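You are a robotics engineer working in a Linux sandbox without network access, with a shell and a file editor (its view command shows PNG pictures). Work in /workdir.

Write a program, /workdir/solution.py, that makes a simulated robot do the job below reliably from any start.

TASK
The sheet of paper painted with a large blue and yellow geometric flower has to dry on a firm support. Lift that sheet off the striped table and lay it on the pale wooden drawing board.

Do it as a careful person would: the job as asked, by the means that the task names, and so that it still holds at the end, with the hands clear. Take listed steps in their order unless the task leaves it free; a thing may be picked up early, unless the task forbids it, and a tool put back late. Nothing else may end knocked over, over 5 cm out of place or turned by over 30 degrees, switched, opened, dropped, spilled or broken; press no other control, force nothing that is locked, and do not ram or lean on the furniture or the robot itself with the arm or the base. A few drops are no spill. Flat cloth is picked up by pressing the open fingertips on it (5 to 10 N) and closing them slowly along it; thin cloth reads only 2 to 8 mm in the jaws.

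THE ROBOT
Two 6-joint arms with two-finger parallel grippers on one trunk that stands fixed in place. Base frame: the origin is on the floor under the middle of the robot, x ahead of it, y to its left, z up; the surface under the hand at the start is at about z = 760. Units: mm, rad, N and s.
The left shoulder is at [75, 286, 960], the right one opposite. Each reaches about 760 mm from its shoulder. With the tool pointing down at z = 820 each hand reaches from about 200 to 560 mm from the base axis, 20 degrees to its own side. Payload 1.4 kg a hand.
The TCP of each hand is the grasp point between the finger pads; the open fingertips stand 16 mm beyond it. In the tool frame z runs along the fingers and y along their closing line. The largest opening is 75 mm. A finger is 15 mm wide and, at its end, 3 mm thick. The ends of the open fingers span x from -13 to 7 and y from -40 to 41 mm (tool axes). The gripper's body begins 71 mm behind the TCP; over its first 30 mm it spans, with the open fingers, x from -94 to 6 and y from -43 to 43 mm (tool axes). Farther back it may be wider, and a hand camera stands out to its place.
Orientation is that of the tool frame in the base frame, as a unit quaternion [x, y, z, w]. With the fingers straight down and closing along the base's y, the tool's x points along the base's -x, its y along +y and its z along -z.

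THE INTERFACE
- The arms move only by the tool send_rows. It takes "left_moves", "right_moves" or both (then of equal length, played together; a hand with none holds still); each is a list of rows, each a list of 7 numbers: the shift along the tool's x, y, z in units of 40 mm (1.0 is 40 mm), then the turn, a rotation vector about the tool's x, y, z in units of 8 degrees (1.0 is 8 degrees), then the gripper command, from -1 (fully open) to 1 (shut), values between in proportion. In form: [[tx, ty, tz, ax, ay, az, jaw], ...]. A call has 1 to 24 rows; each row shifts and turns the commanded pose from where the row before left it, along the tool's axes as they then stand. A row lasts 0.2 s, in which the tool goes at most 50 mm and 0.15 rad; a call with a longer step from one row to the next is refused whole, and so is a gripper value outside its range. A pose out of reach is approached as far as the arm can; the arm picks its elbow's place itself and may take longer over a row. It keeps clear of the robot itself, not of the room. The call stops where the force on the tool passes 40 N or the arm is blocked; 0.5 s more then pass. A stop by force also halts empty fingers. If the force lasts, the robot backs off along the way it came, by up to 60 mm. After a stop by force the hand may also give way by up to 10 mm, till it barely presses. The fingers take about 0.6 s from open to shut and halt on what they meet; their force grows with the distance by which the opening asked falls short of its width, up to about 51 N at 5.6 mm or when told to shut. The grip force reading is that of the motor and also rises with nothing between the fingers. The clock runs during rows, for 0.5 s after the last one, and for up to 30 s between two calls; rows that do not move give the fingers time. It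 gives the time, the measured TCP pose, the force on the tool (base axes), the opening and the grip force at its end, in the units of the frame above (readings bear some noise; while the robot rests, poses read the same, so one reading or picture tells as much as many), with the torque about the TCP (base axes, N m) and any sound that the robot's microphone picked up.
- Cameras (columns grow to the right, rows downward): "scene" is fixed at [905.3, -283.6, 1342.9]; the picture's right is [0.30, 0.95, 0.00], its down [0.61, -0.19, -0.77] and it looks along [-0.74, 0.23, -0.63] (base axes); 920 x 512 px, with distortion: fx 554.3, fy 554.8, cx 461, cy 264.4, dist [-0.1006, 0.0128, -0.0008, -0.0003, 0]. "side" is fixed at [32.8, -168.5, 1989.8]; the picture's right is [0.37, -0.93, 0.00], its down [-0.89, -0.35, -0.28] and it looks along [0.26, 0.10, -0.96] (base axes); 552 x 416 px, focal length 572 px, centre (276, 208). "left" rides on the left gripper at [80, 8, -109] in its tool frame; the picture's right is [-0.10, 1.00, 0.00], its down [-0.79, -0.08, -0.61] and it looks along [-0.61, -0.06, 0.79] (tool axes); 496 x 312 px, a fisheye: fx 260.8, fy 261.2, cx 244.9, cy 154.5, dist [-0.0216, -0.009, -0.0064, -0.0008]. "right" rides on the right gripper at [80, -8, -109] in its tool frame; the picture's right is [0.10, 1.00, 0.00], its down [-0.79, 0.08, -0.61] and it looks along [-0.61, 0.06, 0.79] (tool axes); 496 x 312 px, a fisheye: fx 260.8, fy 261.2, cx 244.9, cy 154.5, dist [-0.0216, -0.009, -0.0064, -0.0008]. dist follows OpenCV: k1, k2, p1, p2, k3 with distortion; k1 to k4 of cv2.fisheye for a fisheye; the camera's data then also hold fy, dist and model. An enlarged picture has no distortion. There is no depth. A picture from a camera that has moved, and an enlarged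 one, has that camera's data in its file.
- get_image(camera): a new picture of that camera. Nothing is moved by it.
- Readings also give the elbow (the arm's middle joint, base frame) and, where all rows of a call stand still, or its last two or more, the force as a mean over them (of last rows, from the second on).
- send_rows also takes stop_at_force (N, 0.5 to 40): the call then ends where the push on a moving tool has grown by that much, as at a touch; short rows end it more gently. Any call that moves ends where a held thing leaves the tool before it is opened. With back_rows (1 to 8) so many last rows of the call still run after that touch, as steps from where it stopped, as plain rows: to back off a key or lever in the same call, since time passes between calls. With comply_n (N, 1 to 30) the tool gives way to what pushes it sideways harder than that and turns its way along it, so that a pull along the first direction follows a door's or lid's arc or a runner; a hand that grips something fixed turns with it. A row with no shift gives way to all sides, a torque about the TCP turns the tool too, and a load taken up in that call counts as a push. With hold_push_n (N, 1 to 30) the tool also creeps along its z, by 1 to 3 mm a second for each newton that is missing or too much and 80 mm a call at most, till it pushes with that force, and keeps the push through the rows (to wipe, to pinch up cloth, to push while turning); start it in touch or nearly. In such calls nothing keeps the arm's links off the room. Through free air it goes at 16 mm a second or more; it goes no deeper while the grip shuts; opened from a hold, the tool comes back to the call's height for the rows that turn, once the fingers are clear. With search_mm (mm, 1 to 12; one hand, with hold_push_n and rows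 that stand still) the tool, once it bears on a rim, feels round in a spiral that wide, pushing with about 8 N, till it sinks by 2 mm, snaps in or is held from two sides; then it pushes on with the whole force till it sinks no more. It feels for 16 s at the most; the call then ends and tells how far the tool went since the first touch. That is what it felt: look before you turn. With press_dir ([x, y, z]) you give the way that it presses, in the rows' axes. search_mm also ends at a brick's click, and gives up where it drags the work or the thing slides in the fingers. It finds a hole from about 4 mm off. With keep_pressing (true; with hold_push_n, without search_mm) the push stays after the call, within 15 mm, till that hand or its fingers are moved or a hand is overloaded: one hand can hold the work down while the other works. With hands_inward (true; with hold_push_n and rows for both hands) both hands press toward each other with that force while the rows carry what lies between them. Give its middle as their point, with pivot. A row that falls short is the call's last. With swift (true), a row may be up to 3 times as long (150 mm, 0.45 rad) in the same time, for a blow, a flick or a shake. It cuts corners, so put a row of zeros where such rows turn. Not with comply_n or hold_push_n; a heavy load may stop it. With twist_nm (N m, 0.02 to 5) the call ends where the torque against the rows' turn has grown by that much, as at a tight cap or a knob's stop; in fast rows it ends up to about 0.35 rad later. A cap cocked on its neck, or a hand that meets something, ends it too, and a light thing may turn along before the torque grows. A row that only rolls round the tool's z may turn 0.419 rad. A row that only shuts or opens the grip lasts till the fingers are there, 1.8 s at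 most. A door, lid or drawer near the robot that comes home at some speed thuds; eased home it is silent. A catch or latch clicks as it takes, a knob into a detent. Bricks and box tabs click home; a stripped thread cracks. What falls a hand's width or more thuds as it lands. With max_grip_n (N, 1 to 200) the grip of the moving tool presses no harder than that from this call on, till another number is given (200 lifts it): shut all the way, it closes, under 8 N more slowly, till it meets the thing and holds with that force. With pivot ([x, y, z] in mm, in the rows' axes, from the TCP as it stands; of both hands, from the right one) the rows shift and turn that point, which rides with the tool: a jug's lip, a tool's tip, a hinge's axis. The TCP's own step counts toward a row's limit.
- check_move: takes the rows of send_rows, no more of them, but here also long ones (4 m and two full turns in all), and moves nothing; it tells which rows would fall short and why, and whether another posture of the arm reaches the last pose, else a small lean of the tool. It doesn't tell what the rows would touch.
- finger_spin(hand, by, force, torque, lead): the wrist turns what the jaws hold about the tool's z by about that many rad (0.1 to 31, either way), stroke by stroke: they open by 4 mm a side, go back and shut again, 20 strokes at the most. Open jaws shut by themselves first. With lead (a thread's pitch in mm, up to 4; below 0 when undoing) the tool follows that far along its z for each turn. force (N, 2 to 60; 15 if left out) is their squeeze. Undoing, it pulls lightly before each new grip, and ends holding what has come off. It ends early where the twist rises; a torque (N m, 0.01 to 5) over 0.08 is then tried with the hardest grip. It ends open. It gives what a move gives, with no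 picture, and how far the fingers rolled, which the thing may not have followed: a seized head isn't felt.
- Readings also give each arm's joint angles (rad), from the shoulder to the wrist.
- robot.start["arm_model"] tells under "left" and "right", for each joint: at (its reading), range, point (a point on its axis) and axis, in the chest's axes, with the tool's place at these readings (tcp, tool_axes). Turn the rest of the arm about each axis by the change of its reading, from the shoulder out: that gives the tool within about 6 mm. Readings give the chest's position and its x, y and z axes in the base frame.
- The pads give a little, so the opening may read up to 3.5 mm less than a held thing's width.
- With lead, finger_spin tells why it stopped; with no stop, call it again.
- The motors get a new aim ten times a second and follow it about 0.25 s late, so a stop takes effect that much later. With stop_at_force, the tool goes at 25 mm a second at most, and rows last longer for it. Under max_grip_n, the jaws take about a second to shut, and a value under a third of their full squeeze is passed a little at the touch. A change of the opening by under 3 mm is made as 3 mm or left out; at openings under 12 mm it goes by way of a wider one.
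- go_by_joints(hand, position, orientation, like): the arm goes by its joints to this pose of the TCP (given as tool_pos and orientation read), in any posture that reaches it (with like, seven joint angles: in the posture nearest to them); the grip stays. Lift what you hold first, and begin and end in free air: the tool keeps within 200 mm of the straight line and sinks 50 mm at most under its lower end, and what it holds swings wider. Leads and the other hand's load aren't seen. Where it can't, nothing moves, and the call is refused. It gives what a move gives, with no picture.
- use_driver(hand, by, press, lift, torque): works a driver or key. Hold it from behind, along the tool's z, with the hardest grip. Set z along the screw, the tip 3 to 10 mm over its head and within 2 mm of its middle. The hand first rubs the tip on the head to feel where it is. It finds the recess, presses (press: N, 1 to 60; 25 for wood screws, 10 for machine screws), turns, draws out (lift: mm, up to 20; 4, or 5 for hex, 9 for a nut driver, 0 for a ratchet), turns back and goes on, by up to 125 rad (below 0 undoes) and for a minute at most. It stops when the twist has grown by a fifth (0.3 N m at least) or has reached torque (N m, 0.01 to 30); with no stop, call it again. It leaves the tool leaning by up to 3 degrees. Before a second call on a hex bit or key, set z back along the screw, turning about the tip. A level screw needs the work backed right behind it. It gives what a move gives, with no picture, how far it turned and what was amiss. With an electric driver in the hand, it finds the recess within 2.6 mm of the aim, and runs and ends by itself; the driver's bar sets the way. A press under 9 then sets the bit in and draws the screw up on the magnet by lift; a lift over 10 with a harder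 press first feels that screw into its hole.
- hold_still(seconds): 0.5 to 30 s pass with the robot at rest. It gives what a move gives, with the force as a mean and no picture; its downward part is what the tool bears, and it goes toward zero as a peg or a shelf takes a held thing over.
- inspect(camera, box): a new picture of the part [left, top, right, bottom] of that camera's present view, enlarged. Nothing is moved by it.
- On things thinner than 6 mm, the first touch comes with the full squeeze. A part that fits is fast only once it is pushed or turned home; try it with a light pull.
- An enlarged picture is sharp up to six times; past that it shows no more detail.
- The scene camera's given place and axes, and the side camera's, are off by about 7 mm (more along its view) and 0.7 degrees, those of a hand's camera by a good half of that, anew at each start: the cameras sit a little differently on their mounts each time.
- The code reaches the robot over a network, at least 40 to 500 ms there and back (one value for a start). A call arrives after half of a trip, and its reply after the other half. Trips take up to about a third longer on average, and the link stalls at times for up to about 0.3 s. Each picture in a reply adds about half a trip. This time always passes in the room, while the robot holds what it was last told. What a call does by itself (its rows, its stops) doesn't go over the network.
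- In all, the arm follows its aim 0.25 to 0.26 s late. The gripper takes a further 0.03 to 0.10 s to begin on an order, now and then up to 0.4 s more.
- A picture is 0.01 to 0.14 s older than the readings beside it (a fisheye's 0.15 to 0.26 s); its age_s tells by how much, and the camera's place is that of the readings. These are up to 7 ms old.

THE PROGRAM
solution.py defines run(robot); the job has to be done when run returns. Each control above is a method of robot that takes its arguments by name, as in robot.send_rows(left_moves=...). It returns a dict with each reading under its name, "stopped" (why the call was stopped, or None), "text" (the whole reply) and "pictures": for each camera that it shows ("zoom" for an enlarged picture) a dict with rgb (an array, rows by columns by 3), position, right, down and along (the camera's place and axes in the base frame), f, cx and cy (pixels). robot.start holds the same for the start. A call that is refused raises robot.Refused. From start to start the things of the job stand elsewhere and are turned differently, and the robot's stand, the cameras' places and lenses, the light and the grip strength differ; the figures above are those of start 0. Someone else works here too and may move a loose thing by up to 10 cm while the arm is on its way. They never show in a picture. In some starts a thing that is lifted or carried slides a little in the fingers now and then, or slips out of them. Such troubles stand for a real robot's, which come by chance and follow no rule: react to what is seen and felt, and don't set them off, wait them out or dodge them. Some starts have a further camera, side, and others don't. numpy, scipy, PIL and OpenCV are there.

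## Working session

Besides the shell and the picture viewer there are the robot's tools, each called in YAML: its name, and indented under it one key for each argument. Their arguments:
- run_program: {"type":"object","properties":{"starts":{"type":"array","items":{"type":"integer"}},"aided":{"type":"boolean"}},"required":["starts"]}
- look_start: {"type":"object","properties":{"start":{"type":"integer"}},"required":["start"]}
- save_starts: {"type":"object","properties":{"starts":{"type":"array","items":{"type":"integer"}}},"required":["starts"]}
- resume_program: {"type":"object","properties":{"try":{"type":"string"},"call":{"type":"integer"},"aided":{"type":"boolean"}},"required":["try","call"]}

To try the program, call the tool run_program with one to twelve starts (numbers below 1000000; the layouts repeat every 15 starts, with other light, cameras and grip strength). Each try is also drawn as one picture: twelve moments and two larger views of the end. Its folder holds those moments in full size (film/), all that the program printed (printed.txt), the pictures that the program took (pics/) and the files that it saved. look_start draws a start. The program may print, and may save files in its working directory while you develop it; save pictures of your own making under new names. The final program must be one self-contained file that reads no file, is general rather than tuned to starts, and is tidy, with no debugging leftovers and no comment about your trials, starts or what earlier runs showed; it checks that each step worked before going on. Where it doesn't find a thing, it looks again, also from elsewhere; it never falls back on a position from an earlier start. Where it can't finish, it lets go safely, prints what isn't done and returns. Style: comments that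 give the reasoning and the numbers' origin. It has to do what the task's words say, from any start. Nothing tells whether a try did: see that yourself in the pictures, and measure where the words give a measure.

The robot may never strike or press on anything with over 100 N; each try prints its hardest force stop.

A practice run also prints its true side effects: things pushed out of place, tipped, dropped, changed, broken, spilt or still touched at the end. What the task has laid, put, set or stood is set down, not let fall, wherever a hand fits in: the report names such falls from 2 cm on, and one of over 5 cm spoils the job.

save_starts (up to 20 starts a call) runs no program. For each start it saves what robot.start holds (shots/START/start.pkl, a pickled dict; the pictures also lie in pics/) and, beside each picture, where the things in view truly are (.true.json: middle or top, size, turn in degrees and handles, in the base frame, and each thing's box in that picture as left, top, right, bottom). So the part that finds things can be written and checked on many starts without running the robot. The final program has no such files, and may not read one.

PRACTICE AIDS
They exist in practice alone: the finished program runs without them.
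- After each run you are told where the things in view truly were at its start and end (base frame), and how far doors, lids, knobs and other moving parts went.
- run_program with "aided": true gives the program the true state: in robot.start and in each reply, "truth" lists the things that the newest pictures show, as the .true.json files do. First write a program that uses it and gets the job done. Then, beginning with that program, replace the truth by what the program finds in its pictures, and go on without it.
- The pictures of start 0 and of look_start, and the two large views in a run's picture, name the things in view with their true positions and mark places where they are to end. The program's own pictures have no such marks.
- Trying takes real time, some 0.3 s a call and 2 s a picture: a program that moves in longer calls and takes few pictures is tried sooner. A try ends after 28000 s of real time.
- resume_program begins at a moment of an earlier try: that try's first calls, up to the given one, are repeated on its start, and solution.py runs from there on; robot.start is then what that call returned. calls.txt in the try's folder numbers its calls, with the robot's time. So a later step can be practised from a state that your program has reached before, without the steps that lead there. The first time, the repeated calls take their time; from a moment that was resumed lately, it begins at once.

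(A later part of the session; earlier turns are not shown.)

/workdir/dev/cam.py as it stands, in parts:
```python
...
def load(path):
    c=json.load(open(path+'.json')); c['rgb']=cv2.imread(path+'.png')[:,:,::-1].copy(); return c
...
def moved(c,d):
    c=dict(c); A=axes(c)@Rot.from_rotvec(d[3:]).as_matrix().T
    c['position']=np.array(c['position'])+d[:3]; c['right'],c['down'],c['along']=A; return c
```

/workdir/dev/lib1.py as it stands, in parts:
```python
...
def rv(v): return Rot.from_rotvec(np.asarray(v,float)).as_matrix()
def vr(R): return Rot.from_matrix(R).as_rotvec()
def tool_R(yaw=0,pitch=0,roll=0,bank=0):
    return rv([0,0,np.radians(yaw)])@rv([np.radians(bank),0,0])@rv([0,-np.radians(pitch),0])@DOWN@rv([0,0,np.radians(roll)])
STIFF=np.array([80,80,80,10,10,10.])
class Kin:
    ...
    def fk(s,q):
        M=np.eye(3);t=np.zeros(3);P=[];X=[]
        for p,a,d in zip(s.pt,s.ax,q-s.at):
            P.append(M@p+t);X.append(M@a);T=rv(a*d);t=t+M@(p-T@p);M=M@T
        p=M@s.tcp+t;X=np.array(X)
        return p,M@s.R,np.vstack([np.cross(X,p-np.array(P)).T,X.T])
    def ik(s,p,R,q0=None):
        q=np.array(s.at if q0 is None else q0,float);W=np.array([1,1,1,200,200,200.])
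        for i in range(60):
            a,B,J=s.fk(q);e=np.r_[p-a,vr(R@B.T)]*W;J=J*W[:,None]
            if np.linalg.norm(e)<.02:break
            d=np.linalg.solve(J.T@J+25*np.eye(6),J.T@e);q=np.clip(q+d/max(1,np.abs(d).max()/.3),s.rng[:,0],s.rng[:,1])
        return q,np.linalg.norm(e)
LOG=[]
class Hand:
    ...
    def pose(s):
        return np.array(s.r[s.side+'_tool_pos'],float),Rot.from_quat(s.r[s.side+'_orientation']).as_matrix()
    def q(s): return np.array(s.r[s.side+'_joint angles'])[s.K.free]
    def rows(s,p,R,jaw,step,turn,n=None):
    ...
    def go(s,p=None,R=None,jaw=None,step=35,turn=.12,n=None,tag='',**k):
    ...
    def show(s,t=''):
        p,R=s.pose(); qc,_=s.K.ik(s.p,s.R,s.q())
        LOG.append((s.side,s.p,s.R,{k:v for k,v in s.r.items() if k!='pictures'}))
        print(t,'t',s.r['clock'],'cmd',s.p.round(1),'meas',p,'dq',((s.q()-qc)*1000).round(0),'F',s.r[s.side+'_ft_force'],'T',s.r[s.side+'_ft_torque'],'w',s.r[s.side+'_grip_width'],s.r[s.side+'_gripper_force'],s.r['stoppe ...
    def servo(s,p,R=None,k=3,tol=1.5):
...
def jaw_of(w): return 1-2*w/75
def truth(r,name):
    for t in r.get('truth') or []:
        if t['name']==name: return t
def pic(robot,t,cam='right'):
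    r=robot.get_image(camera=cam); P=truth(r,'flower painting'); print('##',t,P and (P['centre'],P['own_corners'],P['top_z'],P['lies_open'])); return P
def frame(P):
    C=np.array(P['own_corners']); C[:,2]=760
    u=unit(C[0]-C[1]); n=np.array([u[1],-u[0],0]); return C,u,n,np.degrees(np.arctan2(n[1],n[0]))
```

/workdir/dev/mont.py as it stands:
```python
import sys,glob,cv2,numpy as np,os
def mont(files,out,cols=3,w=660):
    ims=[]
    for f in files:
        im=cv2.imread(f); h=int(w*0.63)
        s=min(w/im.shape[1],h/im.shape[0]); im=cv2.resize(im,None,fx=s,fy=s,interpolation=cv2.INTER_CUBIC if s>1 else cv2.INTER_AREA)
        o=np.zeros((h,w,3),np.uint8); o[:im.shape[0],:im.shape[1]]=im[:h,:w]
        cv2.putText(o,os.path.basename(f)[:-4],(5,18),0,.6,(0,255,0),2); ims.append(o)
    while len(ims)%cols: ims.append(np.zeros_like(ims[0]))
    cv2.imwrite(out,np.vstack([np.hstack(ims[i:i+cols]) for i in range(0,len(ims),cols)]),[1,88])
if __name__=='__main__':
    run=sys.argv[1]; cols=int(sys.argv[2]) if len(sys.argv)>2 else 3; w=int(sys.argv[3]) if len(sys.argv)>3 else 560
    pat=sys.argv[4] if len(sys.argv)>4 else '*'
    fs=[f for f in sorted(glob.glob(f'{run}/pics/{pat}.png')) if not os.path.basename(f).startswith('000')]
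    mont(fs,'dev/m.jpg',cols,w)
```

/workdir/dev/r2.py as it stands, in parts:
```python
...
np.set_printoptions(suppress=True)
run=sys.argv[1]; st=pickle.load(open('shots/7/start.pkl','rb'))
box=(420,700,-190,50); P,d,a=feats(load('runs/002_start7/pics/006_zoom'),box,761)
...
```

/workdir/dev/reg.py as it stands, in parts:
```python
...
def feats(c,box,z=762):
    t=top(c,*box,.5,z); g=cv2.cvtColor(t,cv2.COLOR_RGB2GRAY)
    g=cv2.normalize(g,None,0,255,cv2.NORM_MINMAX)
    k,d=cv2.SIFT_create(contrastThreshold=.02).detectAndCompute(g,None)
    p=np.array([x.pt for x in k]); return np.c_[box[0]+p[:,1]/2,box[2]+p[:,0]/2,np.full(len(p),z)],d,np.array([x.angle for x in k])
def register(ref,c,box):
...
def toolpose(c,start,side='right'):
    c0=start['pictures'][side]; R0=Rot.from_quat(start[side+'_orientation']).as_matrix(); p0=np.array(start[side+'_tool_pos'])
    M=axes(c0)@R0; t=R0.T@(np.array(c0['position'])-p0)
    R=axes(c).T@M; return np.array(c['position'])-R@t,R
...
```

```bash
cd /workdir; cut -c1-200 runs/008_start7/printed.txt | sed -n 5,28p; python3 dev/mont.py runs/008_start7 4 480
```

```text
B t 12.1 cmd [504.    6.7 728.5] meas [533.1 -14.  777.7] dq [  1. -68. -37. -42.  -4.   1.] F [-7.0, 5.3, 10.2] T [-0.16, 0.07, -0.03] w 49.9 0.1 
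 t 13.4 cmd [ 460.8 -128.5  821.4] meas [ 461.9 -125.7  827.3] dq [  6. -10.  -7.   6.  11.   6.] F [0.2, -0.2, 3.4] T [-0.07, 0.1, 0.0] w 34.9 0.0 
 t 14.5 cmd [ 460.8 -128.5  803.4] meas [ 461.4 -126.1  807.7] dq [ 6. -7. -6.  8. 11.  6.] F [-0.9, 0.2, 2.8] T [-0.08, 0.08, -0.03] w 34.9 0.1 
 t 15.6 cmd [ 460.1 -130.9  799. ] meas [ 461.8 -128.9  803.5] dq [ 3. -9. -7.  7.  6.  4.] F [-0.7, 1.5, 2.1] T [-0.02, 0.03, -0.04] w 34.9 0.1 
touch t 16.6 cmd [ 460.1 -130.9  796. ] meas [ 461.  -129.5  800.3] dq [ 3. -9. -4. 10.  7.  4.] F [-0.9, 0.6, 2.1] T [-0.06, 0.04, -0.05] w 34.9 0.2 
touch t 17.8 cmd [ 460.1 -130.9  793. ] meas [ 460.8 -129.2  797.5] dq [ 3. -9. -4. 11.  7.  4.] F [-1.5, 1.4, 2.8] T [-0.06, 0.04, -0.05] w 34.9 0.0 
touch t 18.9 cmd [ 460.1 -130.9  790. ] meas [ 460.6 -129.5  795.5] dq [  3. -14.  -4.  14.   7.   4.] F [-1.0, 0.3, 4.6] T [-0.02, 0.2, 0.01] w 34.9 0.1 
touch t 20.0 cmd [ 460.1 -130.9  787. ] meas [ 460.8 -129.4  795.2] dq [  5. -24.  -3.  21.   9.   4.] F [-4.3, -0.2, 7.3] T [0.02, 0.25, 0.02] w 34.9 0.0 
## touch ([[464.0, 12.0, 762.0], [475.0, -157.0, 763.0], [620.0, -150.0, 762.0], [614.0, 15.0, 762.0]], 763.0)
s=5 t 22.2 cmd [ 474.6 -123.8  802.5] meas [ 472.2 -123.5  804.6] dq [  6. -11.   2.  18.  10.   6.] F [-2.9, -0.9, 0.6] T [-0.03, -0.05, -0.02] w 34.9 0.0 
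## 5 ([[464.0, 12.0, 762.0], [475.0, -157.0, 763.0], [620.0, -150.0, 762.0], [614.0, 15.0, 762.0]], 763.0)
s=10 t 24.2 cmd [ 479.5 -123.2  802.5] meas [ 476.9 -122.7  804.6] dq [  6. -10.   8.   2.   7.   4.] F [-3.4, -0.4, 1.4] T [-0.05, 0.0, -0.06] w 34.9 0.0 
## 10 ([[464.0, 12.0, 762.0], [475.0, -157.0, 763.0], [620.0, -150.0, 762.0], [614.0, 15.0, 762.0]], 763.0)
s=14 t 26.3 cmd [ 483.5 -122.7  802.5] meas [ 482.3 -121.3  805.8] dq [ 5. -9.  5. -7.  8.  4.] F [-4.1, -1.7, 1.5] T [0.04, -0.06, -0.07] w 34.9 0.1 
## 14 ([[464.0, 12.0, 762.0], [475.0, -157.0, 763.0], [620.0, -150.0, 762.0], [614.0, 15.0, 762.0]], 763.0)
s=18 t 28.4 cmd [ 487.4 -122.3  802.5] meas [ 486.4 -119.8  805.9] dq [ 8. -7.  4. -9. 10.  7.] F [-3.6, -1.5, 1.5] T [0.02, -0.05, -0.07] w 34.9 0.0 
## 18 ([[464.0, 12.0, 762.0], [475.0, -157.0, 763.0], [620.0, -150.0, 762.0], [614.0, 15.0, 762.0]], 763.0)
 t 31.2 cmd [ 480.6 -126.7  817.2] meas [ 480.1 -125.4  813. ] dq [  1.  16.  -2. -11.  -3.   2.] F [2.7, 2.5, -5.2] T [0.03, -0.06, -0.03] w 34.9 0.0 
## up ([[464.0, 12.0, 762.0], [475.0, -157.0, 763.0], [620.0, -150.0, 762.0], [614.0, 15.0, 762.0]], 763.0)
 t 33.3 cmd [ 455.8 -130.1  825.2] meas [ 456.8 -129.8  820.9] dq [ -6.  13.  -6.   1. -14.  -7.] F [3.9, 2.2, -2.3] T [0.02, 0.06, 0.06] w 34.9 0.1 
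 t 35.0 cmd [ 471.7 -127.   818.4] meas [ 468.4 -127.1  820.4] dq [  6. -12.  15.  -4.   9.  -3.] F [-5.8, -3.4, 0.9] T [-0.04, -0.07, 0.01] w 34.9 0.0 
 t 36.1 cmd [ 471.7 -127.   800.4] meas [ 472.5 -124.5  805.7] dq [ 6. -9. -1.  1.  9. -3.] F [-0.4, -0.1, 1.8] T [-0.1, 0.04, 0.02] w 34.9 0.1 
 t 37.3 cmd [ 470.9 -129.5  795.1] meas [ 471.1 -126.7  799.9] dq [  8. -10.  -2.   4.   9.  -3.] F [-3.6, -1.9, 0.8] T [-0.07, -0.04, 0.0] w 34.9 0.1 
touch t 38.4 cmd [ 470.9 -129.5  792.1] meas [ 471.1 -127.5  797. ] dq [ 7. -8. -5.  8.  9. -3.] F [-1.4, 0.1, 1.0] T [-0.06, 0.03, 0.02] w 34.9 0.1 
```

View /workdir/dev/m.jpg

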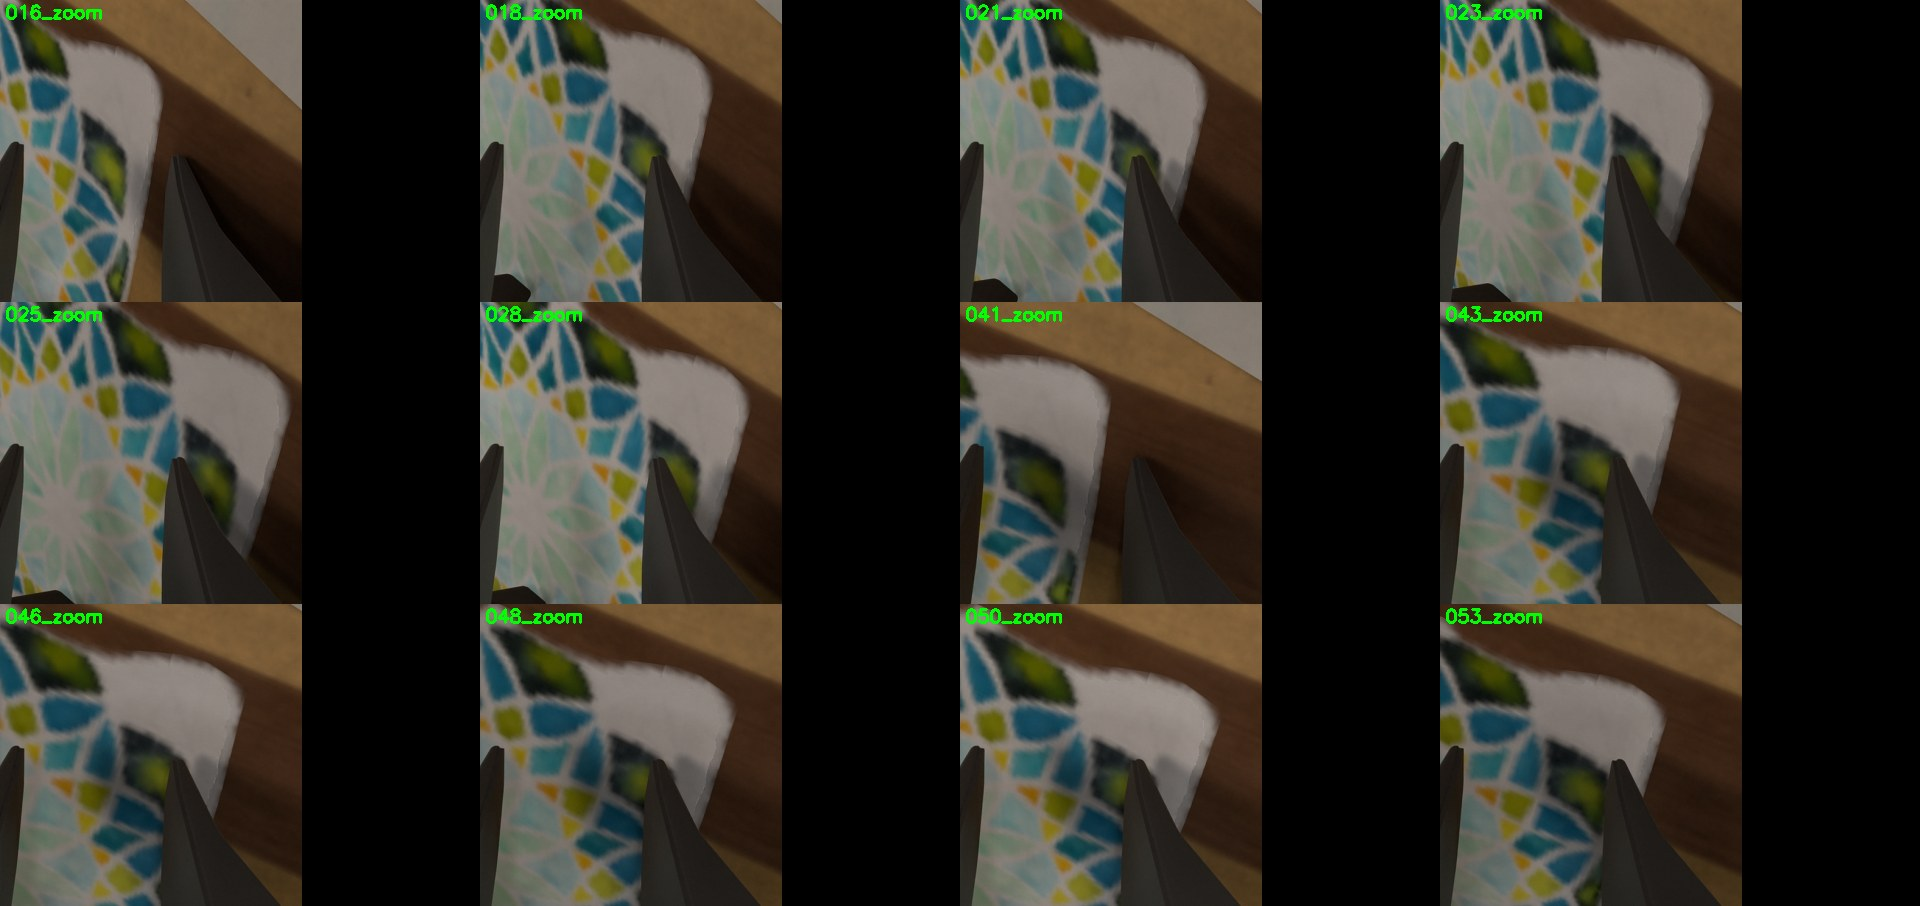

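```bash
cd /workdir; cat > dev/fitk2.py <<'E'
import sys; sys.path.insert(0,'dev')
from lib1 import *
import matplotlib; 
d=pickle.load(open('shots/7/start.pkl','rb')); D=[];Tq=[];Tq2=[];mv=[]
for run in ('004','007','008'):
    prev={}
    for side,p,R,r in pickle.load(open(f'runs/{run}_start7/log.pkl','rb')):
        K=Kin(d,side); q=np.array(r[side+'_joint angles'])[K.free]
        pm=np.array(r[side+'_tool_pos']); Rm=Rot.from_quat(r[side+'_orientation']).as_matrix()
        q2,_=K.ik(pm,Rm,q); qc,_=K.ik(p,R,q)
        J=K.fk(q)[2].copy(); J[:3]/=1000
        D.append(q2-qc); Tq.append(J.T@np.r_[r[side+'_ft_force'],r[side+'_ft_torque']]); mv.append(q-prev.get(side,q)); prev[side]=q
D=np.array(D);Tq=np.array(Tq);mv=np.array(mv)
W=1800;im=np.full((900,W,3),255,np.uint8)
for j in range(6):
    print(j,np.polyfit(D[:,j],Tq[:,j],1))
    ox,oy=300+600*(j%3),225+450*(j//3); sx=280/np.abs(D[:,j]).max(); sy=200/np.abs(Tq[:,j]).max()
    cv2.line(im,(ox-290,oy),(ox+290,oy),(0,0,0));cv2.line(im,(ox,oy-210),(ox,oy+210),(0,0,0))
    cv2.putText(im,'J%d dq %.0f tau %.2f'%(j+1,280e3/sx,200/sy),(ox-280,oy-190),0,.6,(0,0,0))
    for a,b,m in zip(D[:,j],Tq[:,j],mv[:,j]): cv2.circle(im,(int(ox+a*sx),int(oy-b*sy)),4,(0,0,255) if m>.005 else (255,0,0) if m<-.005 else (0,160,0),-1)
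cv2.imwrite('dev/m.jpg',im)
E
sed -i 's/^import matplotlib; //' dev/fitk2.py; python3 dev/fitk2.py
```

```text
0 [44.50613284  0.03963265]
1 [70.33444922  0.08475127]
2 [80.5543673   0.22054059]
3 [6.02234878 0.09334602]
4 [13.27364606 -0.02099807]
5 [ 8.8918668  -0.01832993]
```

View /workdir/dev/m.jpg

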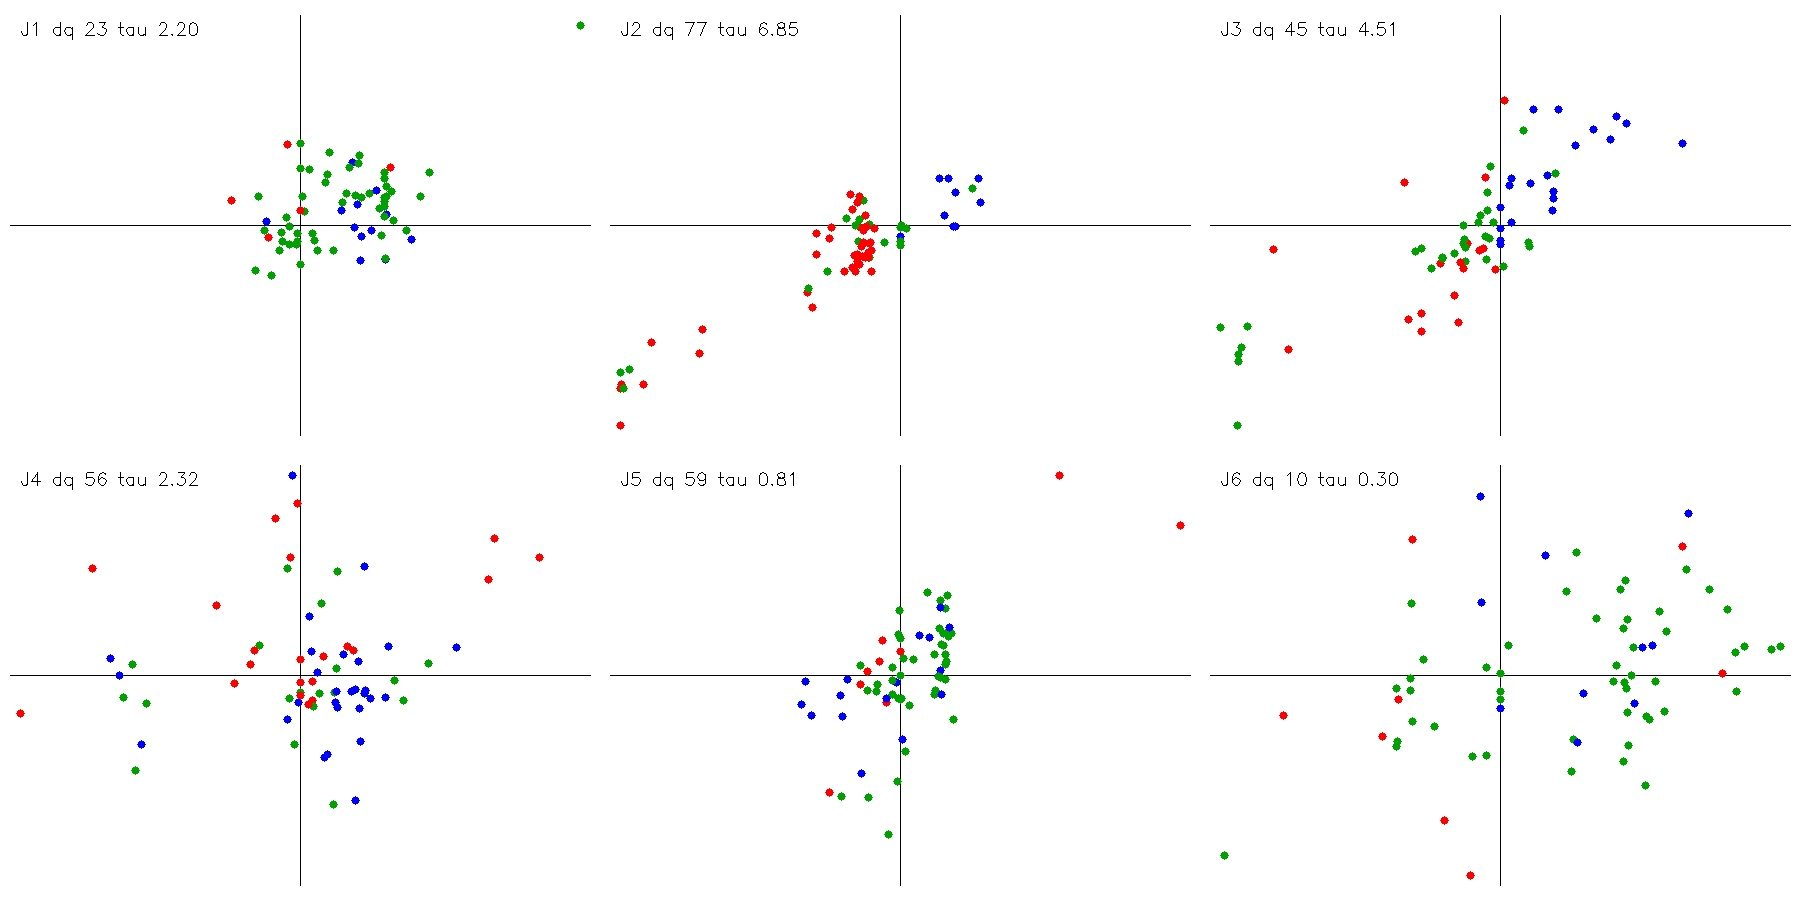

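```bash
cd /workdir; cat >> dev/lib1.py <<'E'
FRIC=np.array([6,12,10,10,8,6])/1000
def drive(H,p,R,F=None,tip=(7,0,16),**k):
    q=H.q(); q0,_=H.K.ik(*H.pose(),q); qt,_=H.K.ik(p,R,q); qc=qt+FRIC*np.clip((qt-q0)/.004,-1,1)
    if F is not None:
        J=H.K.fk(qt)[2]; qc=qc+J.T@np.r_[F,np.cross(R@np.array(tip,float),F)]/1000/STIFF
    return H.go(*H.K.fk(qc)[:2],**k)
def touch(H,step=3,maxn=12):
    for i in range(maxn):
        z=H.pose()[0][2]; H.go(H.p-[0,0,step],n=1,tag='touch')
        if i>0 and z-H.pose()[0][2]<.4*step: break
    return H.pose()
E
(sed -n '/^def axes/,$p' dev/cam.py; sed -n '/^def feats/,/^if __name__/p' dev/reg.py | grep -v '^if __name__') > dev/lib2.py
cat >> dev/lib2.py <<'E'
class Truer:
    def __init__(s,robot):
        s.robot=robot; s.box=(420,700,-190,50)
        P,d,a=feats(robot.inspect(camera='scene',box=[170,300,400,500])['pictures']['zoom'],s.box,761); s.ref=(P+[-5,5,0],d,a)
    def pose(s,H):
        c=s.robot.get_image(camera=H.side)['pictures'][H.side]
        x,n,e=register(s.ref,c,s.box); p,R=toolpose(moved(c,x),s.robot.start,H.side); return p,R
E
cat > dev/e7.py <<'E'
def run(robot):
    A=Hand(robot,'right'); B=Hand(robot,'left'); TR=Truer(robot)
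    C,u,n,yaw=frame(truth(robot.start,'flower painting'))
    w=40; T=np.array([1,-w/2-2,16.])
    e=C[1]+u*7
    d=rv([0,0,np.radians(12)])@n
    pitch=22
    RA=tool_R(yaw+12,pitch,90); at=lambda g,R:g-R@T
    drive(A,at(e-d*9+[0,0,70],RA),RA,jaw=jaw_of(w))
    drive(A,at(e-d*9+[0,0,22],RA),RA)
    p,R=TR.pose(A); pm,Rm=A.pose(); print('true tip',p+R@T,'read',pm+Rm@T,np.degrees(vr(R@Rm.T)))
    off=(pm+Rm@T)-(p+R@T); Roff=Rm@R.T
    gB=C[0]+n*45-u*30; RB=tool_R(-35,25,0); pB=gB-RB@np.array([7,0,16.])
    drive(B,pB+[0,0,80],RB,jaw=jaw_of(50)); drive(B,pB+[0,0,12],RB)
    drive(B,pB,RB,np.array([0,0,-7.]),n=6,tag='B')
    def look(t): 
        P=truth(robot.inspect(camera='right',box=[130,75,270,170]),'flower painting'); print('##',t,P and (P['own_corners'],P['top_z']))
    RA=Roff@RA
    drive(A,at(e-d*7+off+[0,0,4],RA),RA)
    p,R=touch(A); look('touch')
    a,b=TR.pose(A); print('true tip',a+b@T,'edge',e)
    pB,RB=B.pose()
    for s in (5,9,13):
        drive(B,pB-d*s,RB,np.array([0,0,-7.])-d*2.5,n=3,tag='B s=%d'%s); look(s)
    p,R=A.pose(); tip=p+R@T
    for f,h,dp in ((3,7,0),(7,15,0),(12,22,8),(20,26,18),(30,28,26)):
        R2=rv(np.cross(d,UP)*np.radians(dp))@R
        drive(A,tip+d*f+UP*(h+dp*.25)-R2@T,R2,d*1.5,T,n=4,tag='A %d %d'%(f,h)); look((f,h))
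    robot.inspect(camera='scene',box=[170,300,400,500]); pic(robot,'end')
    pickle.dump(LOG,open('log.pkl','wb'))
E
cat dev/lib1.py dev/lib2.py dev/e7.py > solution.py
```

```text
(no output)
```

run_program:
  starts: [7]
  aided: true

```text
start 7: the program ran to its end; ended at 39 s after 30 calls; force stops 0; side effects: painting is still touched; picture: runs/009_start7/film.png
truly, at the start (base frame, mm): flower painting middle [543.0, -70.0, 761.0], its own corners [[464.0, 12.0, 762.0], [475.0, -156.0, 763.0], [620.0, -150.0, 762.0], [614.0, 15.0, 762.0]], 0% lying open; drawing board middle [306.0, 122.0, 763.0], turned 88.0 degrees; paper towel middle [470.0, -245.0, 760.0], its own corners [[417.0, -164.0, 761.0], [390.0, -301.0, 760.0], [523.0, -327.0, 760.0], [549.0, -189.0, 761.0]], 0% lying open; mixing flap middle [490.0, -315.0, 772.0], turned to 180.0 degrees (shut 0.0, open 180.0); bronze pan middle [561.0, -225.0, 767.0], turned -90.0 degrees; copper pan middle [561.0, -241.0, 767.0], turned -90.0 degrees; deep gold pan middle [561.0, -257.0, 767.0], turned -90.0 degrees; olive pan middle [583.0, -225.0, 767.0], turned -90.0 degrees; pearl pink pan middle [561.0, -273.0, 767.0], turned -90.0 degrees; sap green pan middle [583.0, -241.0, 767.0], turned -90.0 degrees; pale gold pan middle [561.0, -289.0, 767.0], turned -90.0 degrees; forest green pan middle [583.0, -257.0, 767.0], turned -90.0 degrees; indigo pan middle [583.0, -273.0, 767.0], turned -90.0 degrees; bright gold pan middle [561.0, -305.0, 767.0], turned -90.0 degrees; black pan middle [612.0, -225.0, 767.0], turned -90.0 degrees; viridian pan middle [583.0, -289.0, 767.0], turned -90.0 degrees
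truly, at the end (base frame, mm): flower painting middle [537.0, -63.0, 761.0], its own corners [[442.0, 0.0, 762.0], [489.0, -162.0, 763.0], [629.0, -125.0, 762.0], [588.0, 35.0, 762.0]], 0% lying open; drawing board middle [306.0, 122.0, 763.0], turned 88.0 degrees; bronze pan middle [561.0, -225.0, 767.0], turned -90.0 degrees; paper towel middle [470.0, -245.0, 760.0], its own corners [[417.0, -164.0, 761.0], [390.0, -301.0, 760.0], [523.0, -327.0, 760.0], [549.0, -189.0, 761.0]], 0% lying open; copper pan middle [561.0, -241.0, 767.0], turned -90.0 degrees; olive pan middle [583.0, -225.0, 767.0], turned -90.0 degrees; sap green pan middle [583.0, -241.0, 767.0], turned -90.0 degrees; deep gold pan middle [561.0, -257.0, 767.0], turned -90.0 degrees; black pan middle [612.0, -225.0, 767.0], turned -90.0 degrees; forest green pan middle [583.0, -257.0, 767.0], turned -90.0 degrees; pearl pink pan middle [561.0, -273.0, 767.0], turned -90.0 degrees; empty pan middle [612.0, -241.0, 767.0], turned -90.0 degrees; fine brush middle [650.0, -172.0, 763.0], turned -170.0 degrees; indigo pan middle [583.0, -273.0, 767.0], turned -90.0 degrees; white pan middle [633.0, -225.0, 767.0], turned -90.0 degrees; pale gold pan middle [561.0, -289.0, 767.0], turned -90.0 degrees
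truly, parts that move: mixing flap turns from 0 (shut) to 180 (open) degrees: 180 at the start, 180 to 180 on the way, 180 at the end
, -1.7, 8.8] T [-0.25, 0.29, -0.06] w 40.0 0.4 
## touch ([[465.0, 12.0, 762.0], [475.0, -157.0, 763.0], [620.0, -150.0, 762.0], [615.0, 15.0, 762.0]], 763.0)
true tip [ 466.26454363 -148.91621833  765.11474352] edge [ 474.54264599 -149.01495689  760.        ]
B s=5 t 21.3 cmd [461.6  -4.3 745. ] meas [500.9 -16.3 778.9] dq [-18. -40. -39. -75.  21.  -9.] F [6.2, -2.7, 6.2] T [-0.16, 0.06, -0.02] w 49.0 0.1 
## 5 ([[460.0, 10.0, 762.0], [473.0, -158.0, 763.0], [618.0, -149.0, 762.0], [610.0, 16.0, 762.0]], 763.0)
B s=9 t 23.4 cmd [458.2  -4.7 745.2] meas [496.6 -17.9 779.2] dq [-17. -40. -41. -73.  17.  -3.] F [6.0, -1.6, 6.9] T [-0.07, 0.1, 0.07] w 49.0 0.1 
## 9 ([[455.0, 8.0, 762.0], [470.0, -160.0, 763.0], [615.0, -150.0, 762.0], [605.0, 15.0, 762.0]], 763.0)
B s=13 t 25.6 cmd [454.4  -5.6 745.5] meas [493.1 -19.3 779.1] dq [-16. -35. -47. -67.  18.  -5.] F [6.8, -0.6, 7.1] T [-0.15, 0.08, 0.01] w 49.0 0.1 
## 13 ([[451.0, 6.0, 762.0], [468.0, -162.0, 763.0], [613.0, -150.0, 762.0], [601.0, 15.0, 762.0]], 763.0)
A 3 7 t 27.9 cmd [ 492.8 -141.6  811.9] meas [ 487.4 -142.5  802.7] dq [-1. 18.  3.  5. -3. -3.] F [1.5, 0.1, -4.4] T [0.04, -0.04, 0.02] w 40.0 0.1 
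## (3, 7) ([[446.0, 3.0, 762.0], [482.0, -162.0, 774.0], [623.0, -135.0, 762.0], [594.0, 27.0, 762.0]], 774.0)
A 7 15 t 30.1 cmd [ 496.2 -140.3  819.9] meas [ 491.7 -141.2  810. ] dq [-3. 20.  6. -0. -4. -2.] F [0.6, -0.8, -3.9] T [0.05, -0.04, 0.02] w 40.0 0.2 
## (7, 15) ([[444.0, 2.0, 762.0], [487.0, -160.0, 783.0], [627.0, -130.0, 763.0], [591.0, 32.0, 762.0]], 783.0)
A 12 22 t 32.5 cmd [ 493.3 -141.4  827.9] meas [ 491.7 -141.   822.7] dq [ 4. 14. -8. 11.  7. -3.] F [5.7, 1.1, -2.5] T [0.03, 0.11, -0.02] w 40.0 0.0 
## (12, 22) ([[443.0, 0.0, 762.0], [489.0, -162.0, 763.0], [629.0, -125.0, 762.0], [589.0, 35.0, 762.0]], 763.0)
A 20 26 t 35.0 cmd [ 495.3 -142.7  836.3] meas [ 493.5 -142.1  830.1] dq [  1.  15. -11.  20.  -1.  -5.] F [3.1, 1.2, -2.7] T [-0.05, 0.02, -0.01] w 40.0 0.0 
## (20, 26) ([[443.0, 0.0, 762.0], [489.0, -162.0, 763.0], [629.0, -125.0, 762.0], [589.0, 35.0, 762.0]], 763.0)
A 30 28 t 37.4 cmd [ 495.5 -138.   830.6] meas [ 498.1 -138.5  834.7] dq [ -2.  -8. -10.  11.   4.  -8.] F [0.1, -0.5, 2.1] T [-0.03, 0.06, 0.0] w 40.0 0.1 
## (30, 28) ([[442.0, 0.0, 762.0], [489.0, -162.0, 763.0], [629.0, -125.0, 762.0], [588.0, 35.0, 762.0]], 763.0)
## end ([537.0, -63.0, 761.0], [[442.0, 0.0, 762.0], [489.0, -162.0, 763.0], [629.0, -125.0, 762.0], [588.0, 35.0, 762.0]], 763.0, 0.0)
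```

```bash
cd /workdir; cut -c1-200 runs/009_start7/printed.txt | sed -n 1,12p; python3 dev/mont.py runs/009_start7 4 480
```

```text
 t 4.2 cmd [ 478.2 -150.3  846.3] meas [ 477.8 -147.4  851.3] dq [  4.  -9.  -7.   9.  -6. -11.] F [-2.2, 0.3, 1.6] T [-0.03, 0.02, 0.03] w 40.0 0.1 
 t 5.5 cmd [ 476.9 -149.3  797.8] meas [ 477.5 -147.8  803.6] dq [  2. -14.   1.   2.  -5.  -2.] F [-6.5, -2.2, 2.0] T [0.09, -0.06, -0.03] w 40.0 0.1 
true tip [ 467.60304198 -153.25001205  778.63953185] read [ 463.32065702 -150.77415175  780.55437885] [-2.66132189  2.6302663  -2.23096305]
 t 10.6 cmd [512.5 -18.3 854.9] meas [512.  -16.4 858.6] dq [-2. -9.  1.  8.  7.  9.] F [-4.7, 3.9, -0.9] T [-0.02, 0.05, 0.03] w 49.3 0.1 
 t 12.0 cmd [509.4 -11.4 780.7] meas [510.8 -14.4 789.6] dq [  5. -12.  -6.   5.   5.   3.] F [-6.1, 2.7, 1.8] T [0.08, 0.05, 0.06] w 49.3 0.1 
B t 14.1 cmd [484.1   3.1 735.7] meas [507.  -13.2 778.5] dq [ -1. -64. -35. -17.  -4.  -1.] F [4.0, -2.6, 10.4] T [-0.08, 0.17, -0.05] w 49.0 0.1 
 t 15.2 cmd [ 472.9 -148.3  783.2] meas [ 475.6 -145.9  791.1] dq [  3. -14. -13.  19.  -3.   3.] F [0.8, -0.9, 5.3] T [-0.22, 0.27, -0.06] w 40.0 0.0 
touch t 16.4 cmd [ 472.9 -148.3  780.2] meas [ 475.4 -145.7  790.8] dq [  1. -22. -13.  27.  -5.   3.] F [-1.0, -0.9, 6.3] T [-0.17, 0.19, -0.07] w 40.0 0.3 
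touch t 17.5 cmd [ 472.9 -148.3  777.2] meas [ 475.2 -145.3  790.4] dq [  1. -29. -13.  35.  -8.   3.] F [-2.6, -1.7, 8.8] T [-0.25, 0.29, -0.06] w 40.0 0.4 
## touch ([[465.0, 12.0, 762.0], [475.0, -157.0, 763.0], [620.0, -150.0, 762.0], [615.0, 15.0, 762.0]], 763.0)
true tip [ 466.26454363 -148.91621833  765.11474352] edge [ 474.54264599 -149.01495689  760.        ]
B s=5 t 21.3 cmd [461.6  -4.3 745. ] meas [500.9 -16.3 778.9] dq [-18. -40. -39. -75.  21.  -9.] F [6.2, -2.7, 6.2] T [-0.16, 0.06, -0.02] w 49.0 0.1 
```

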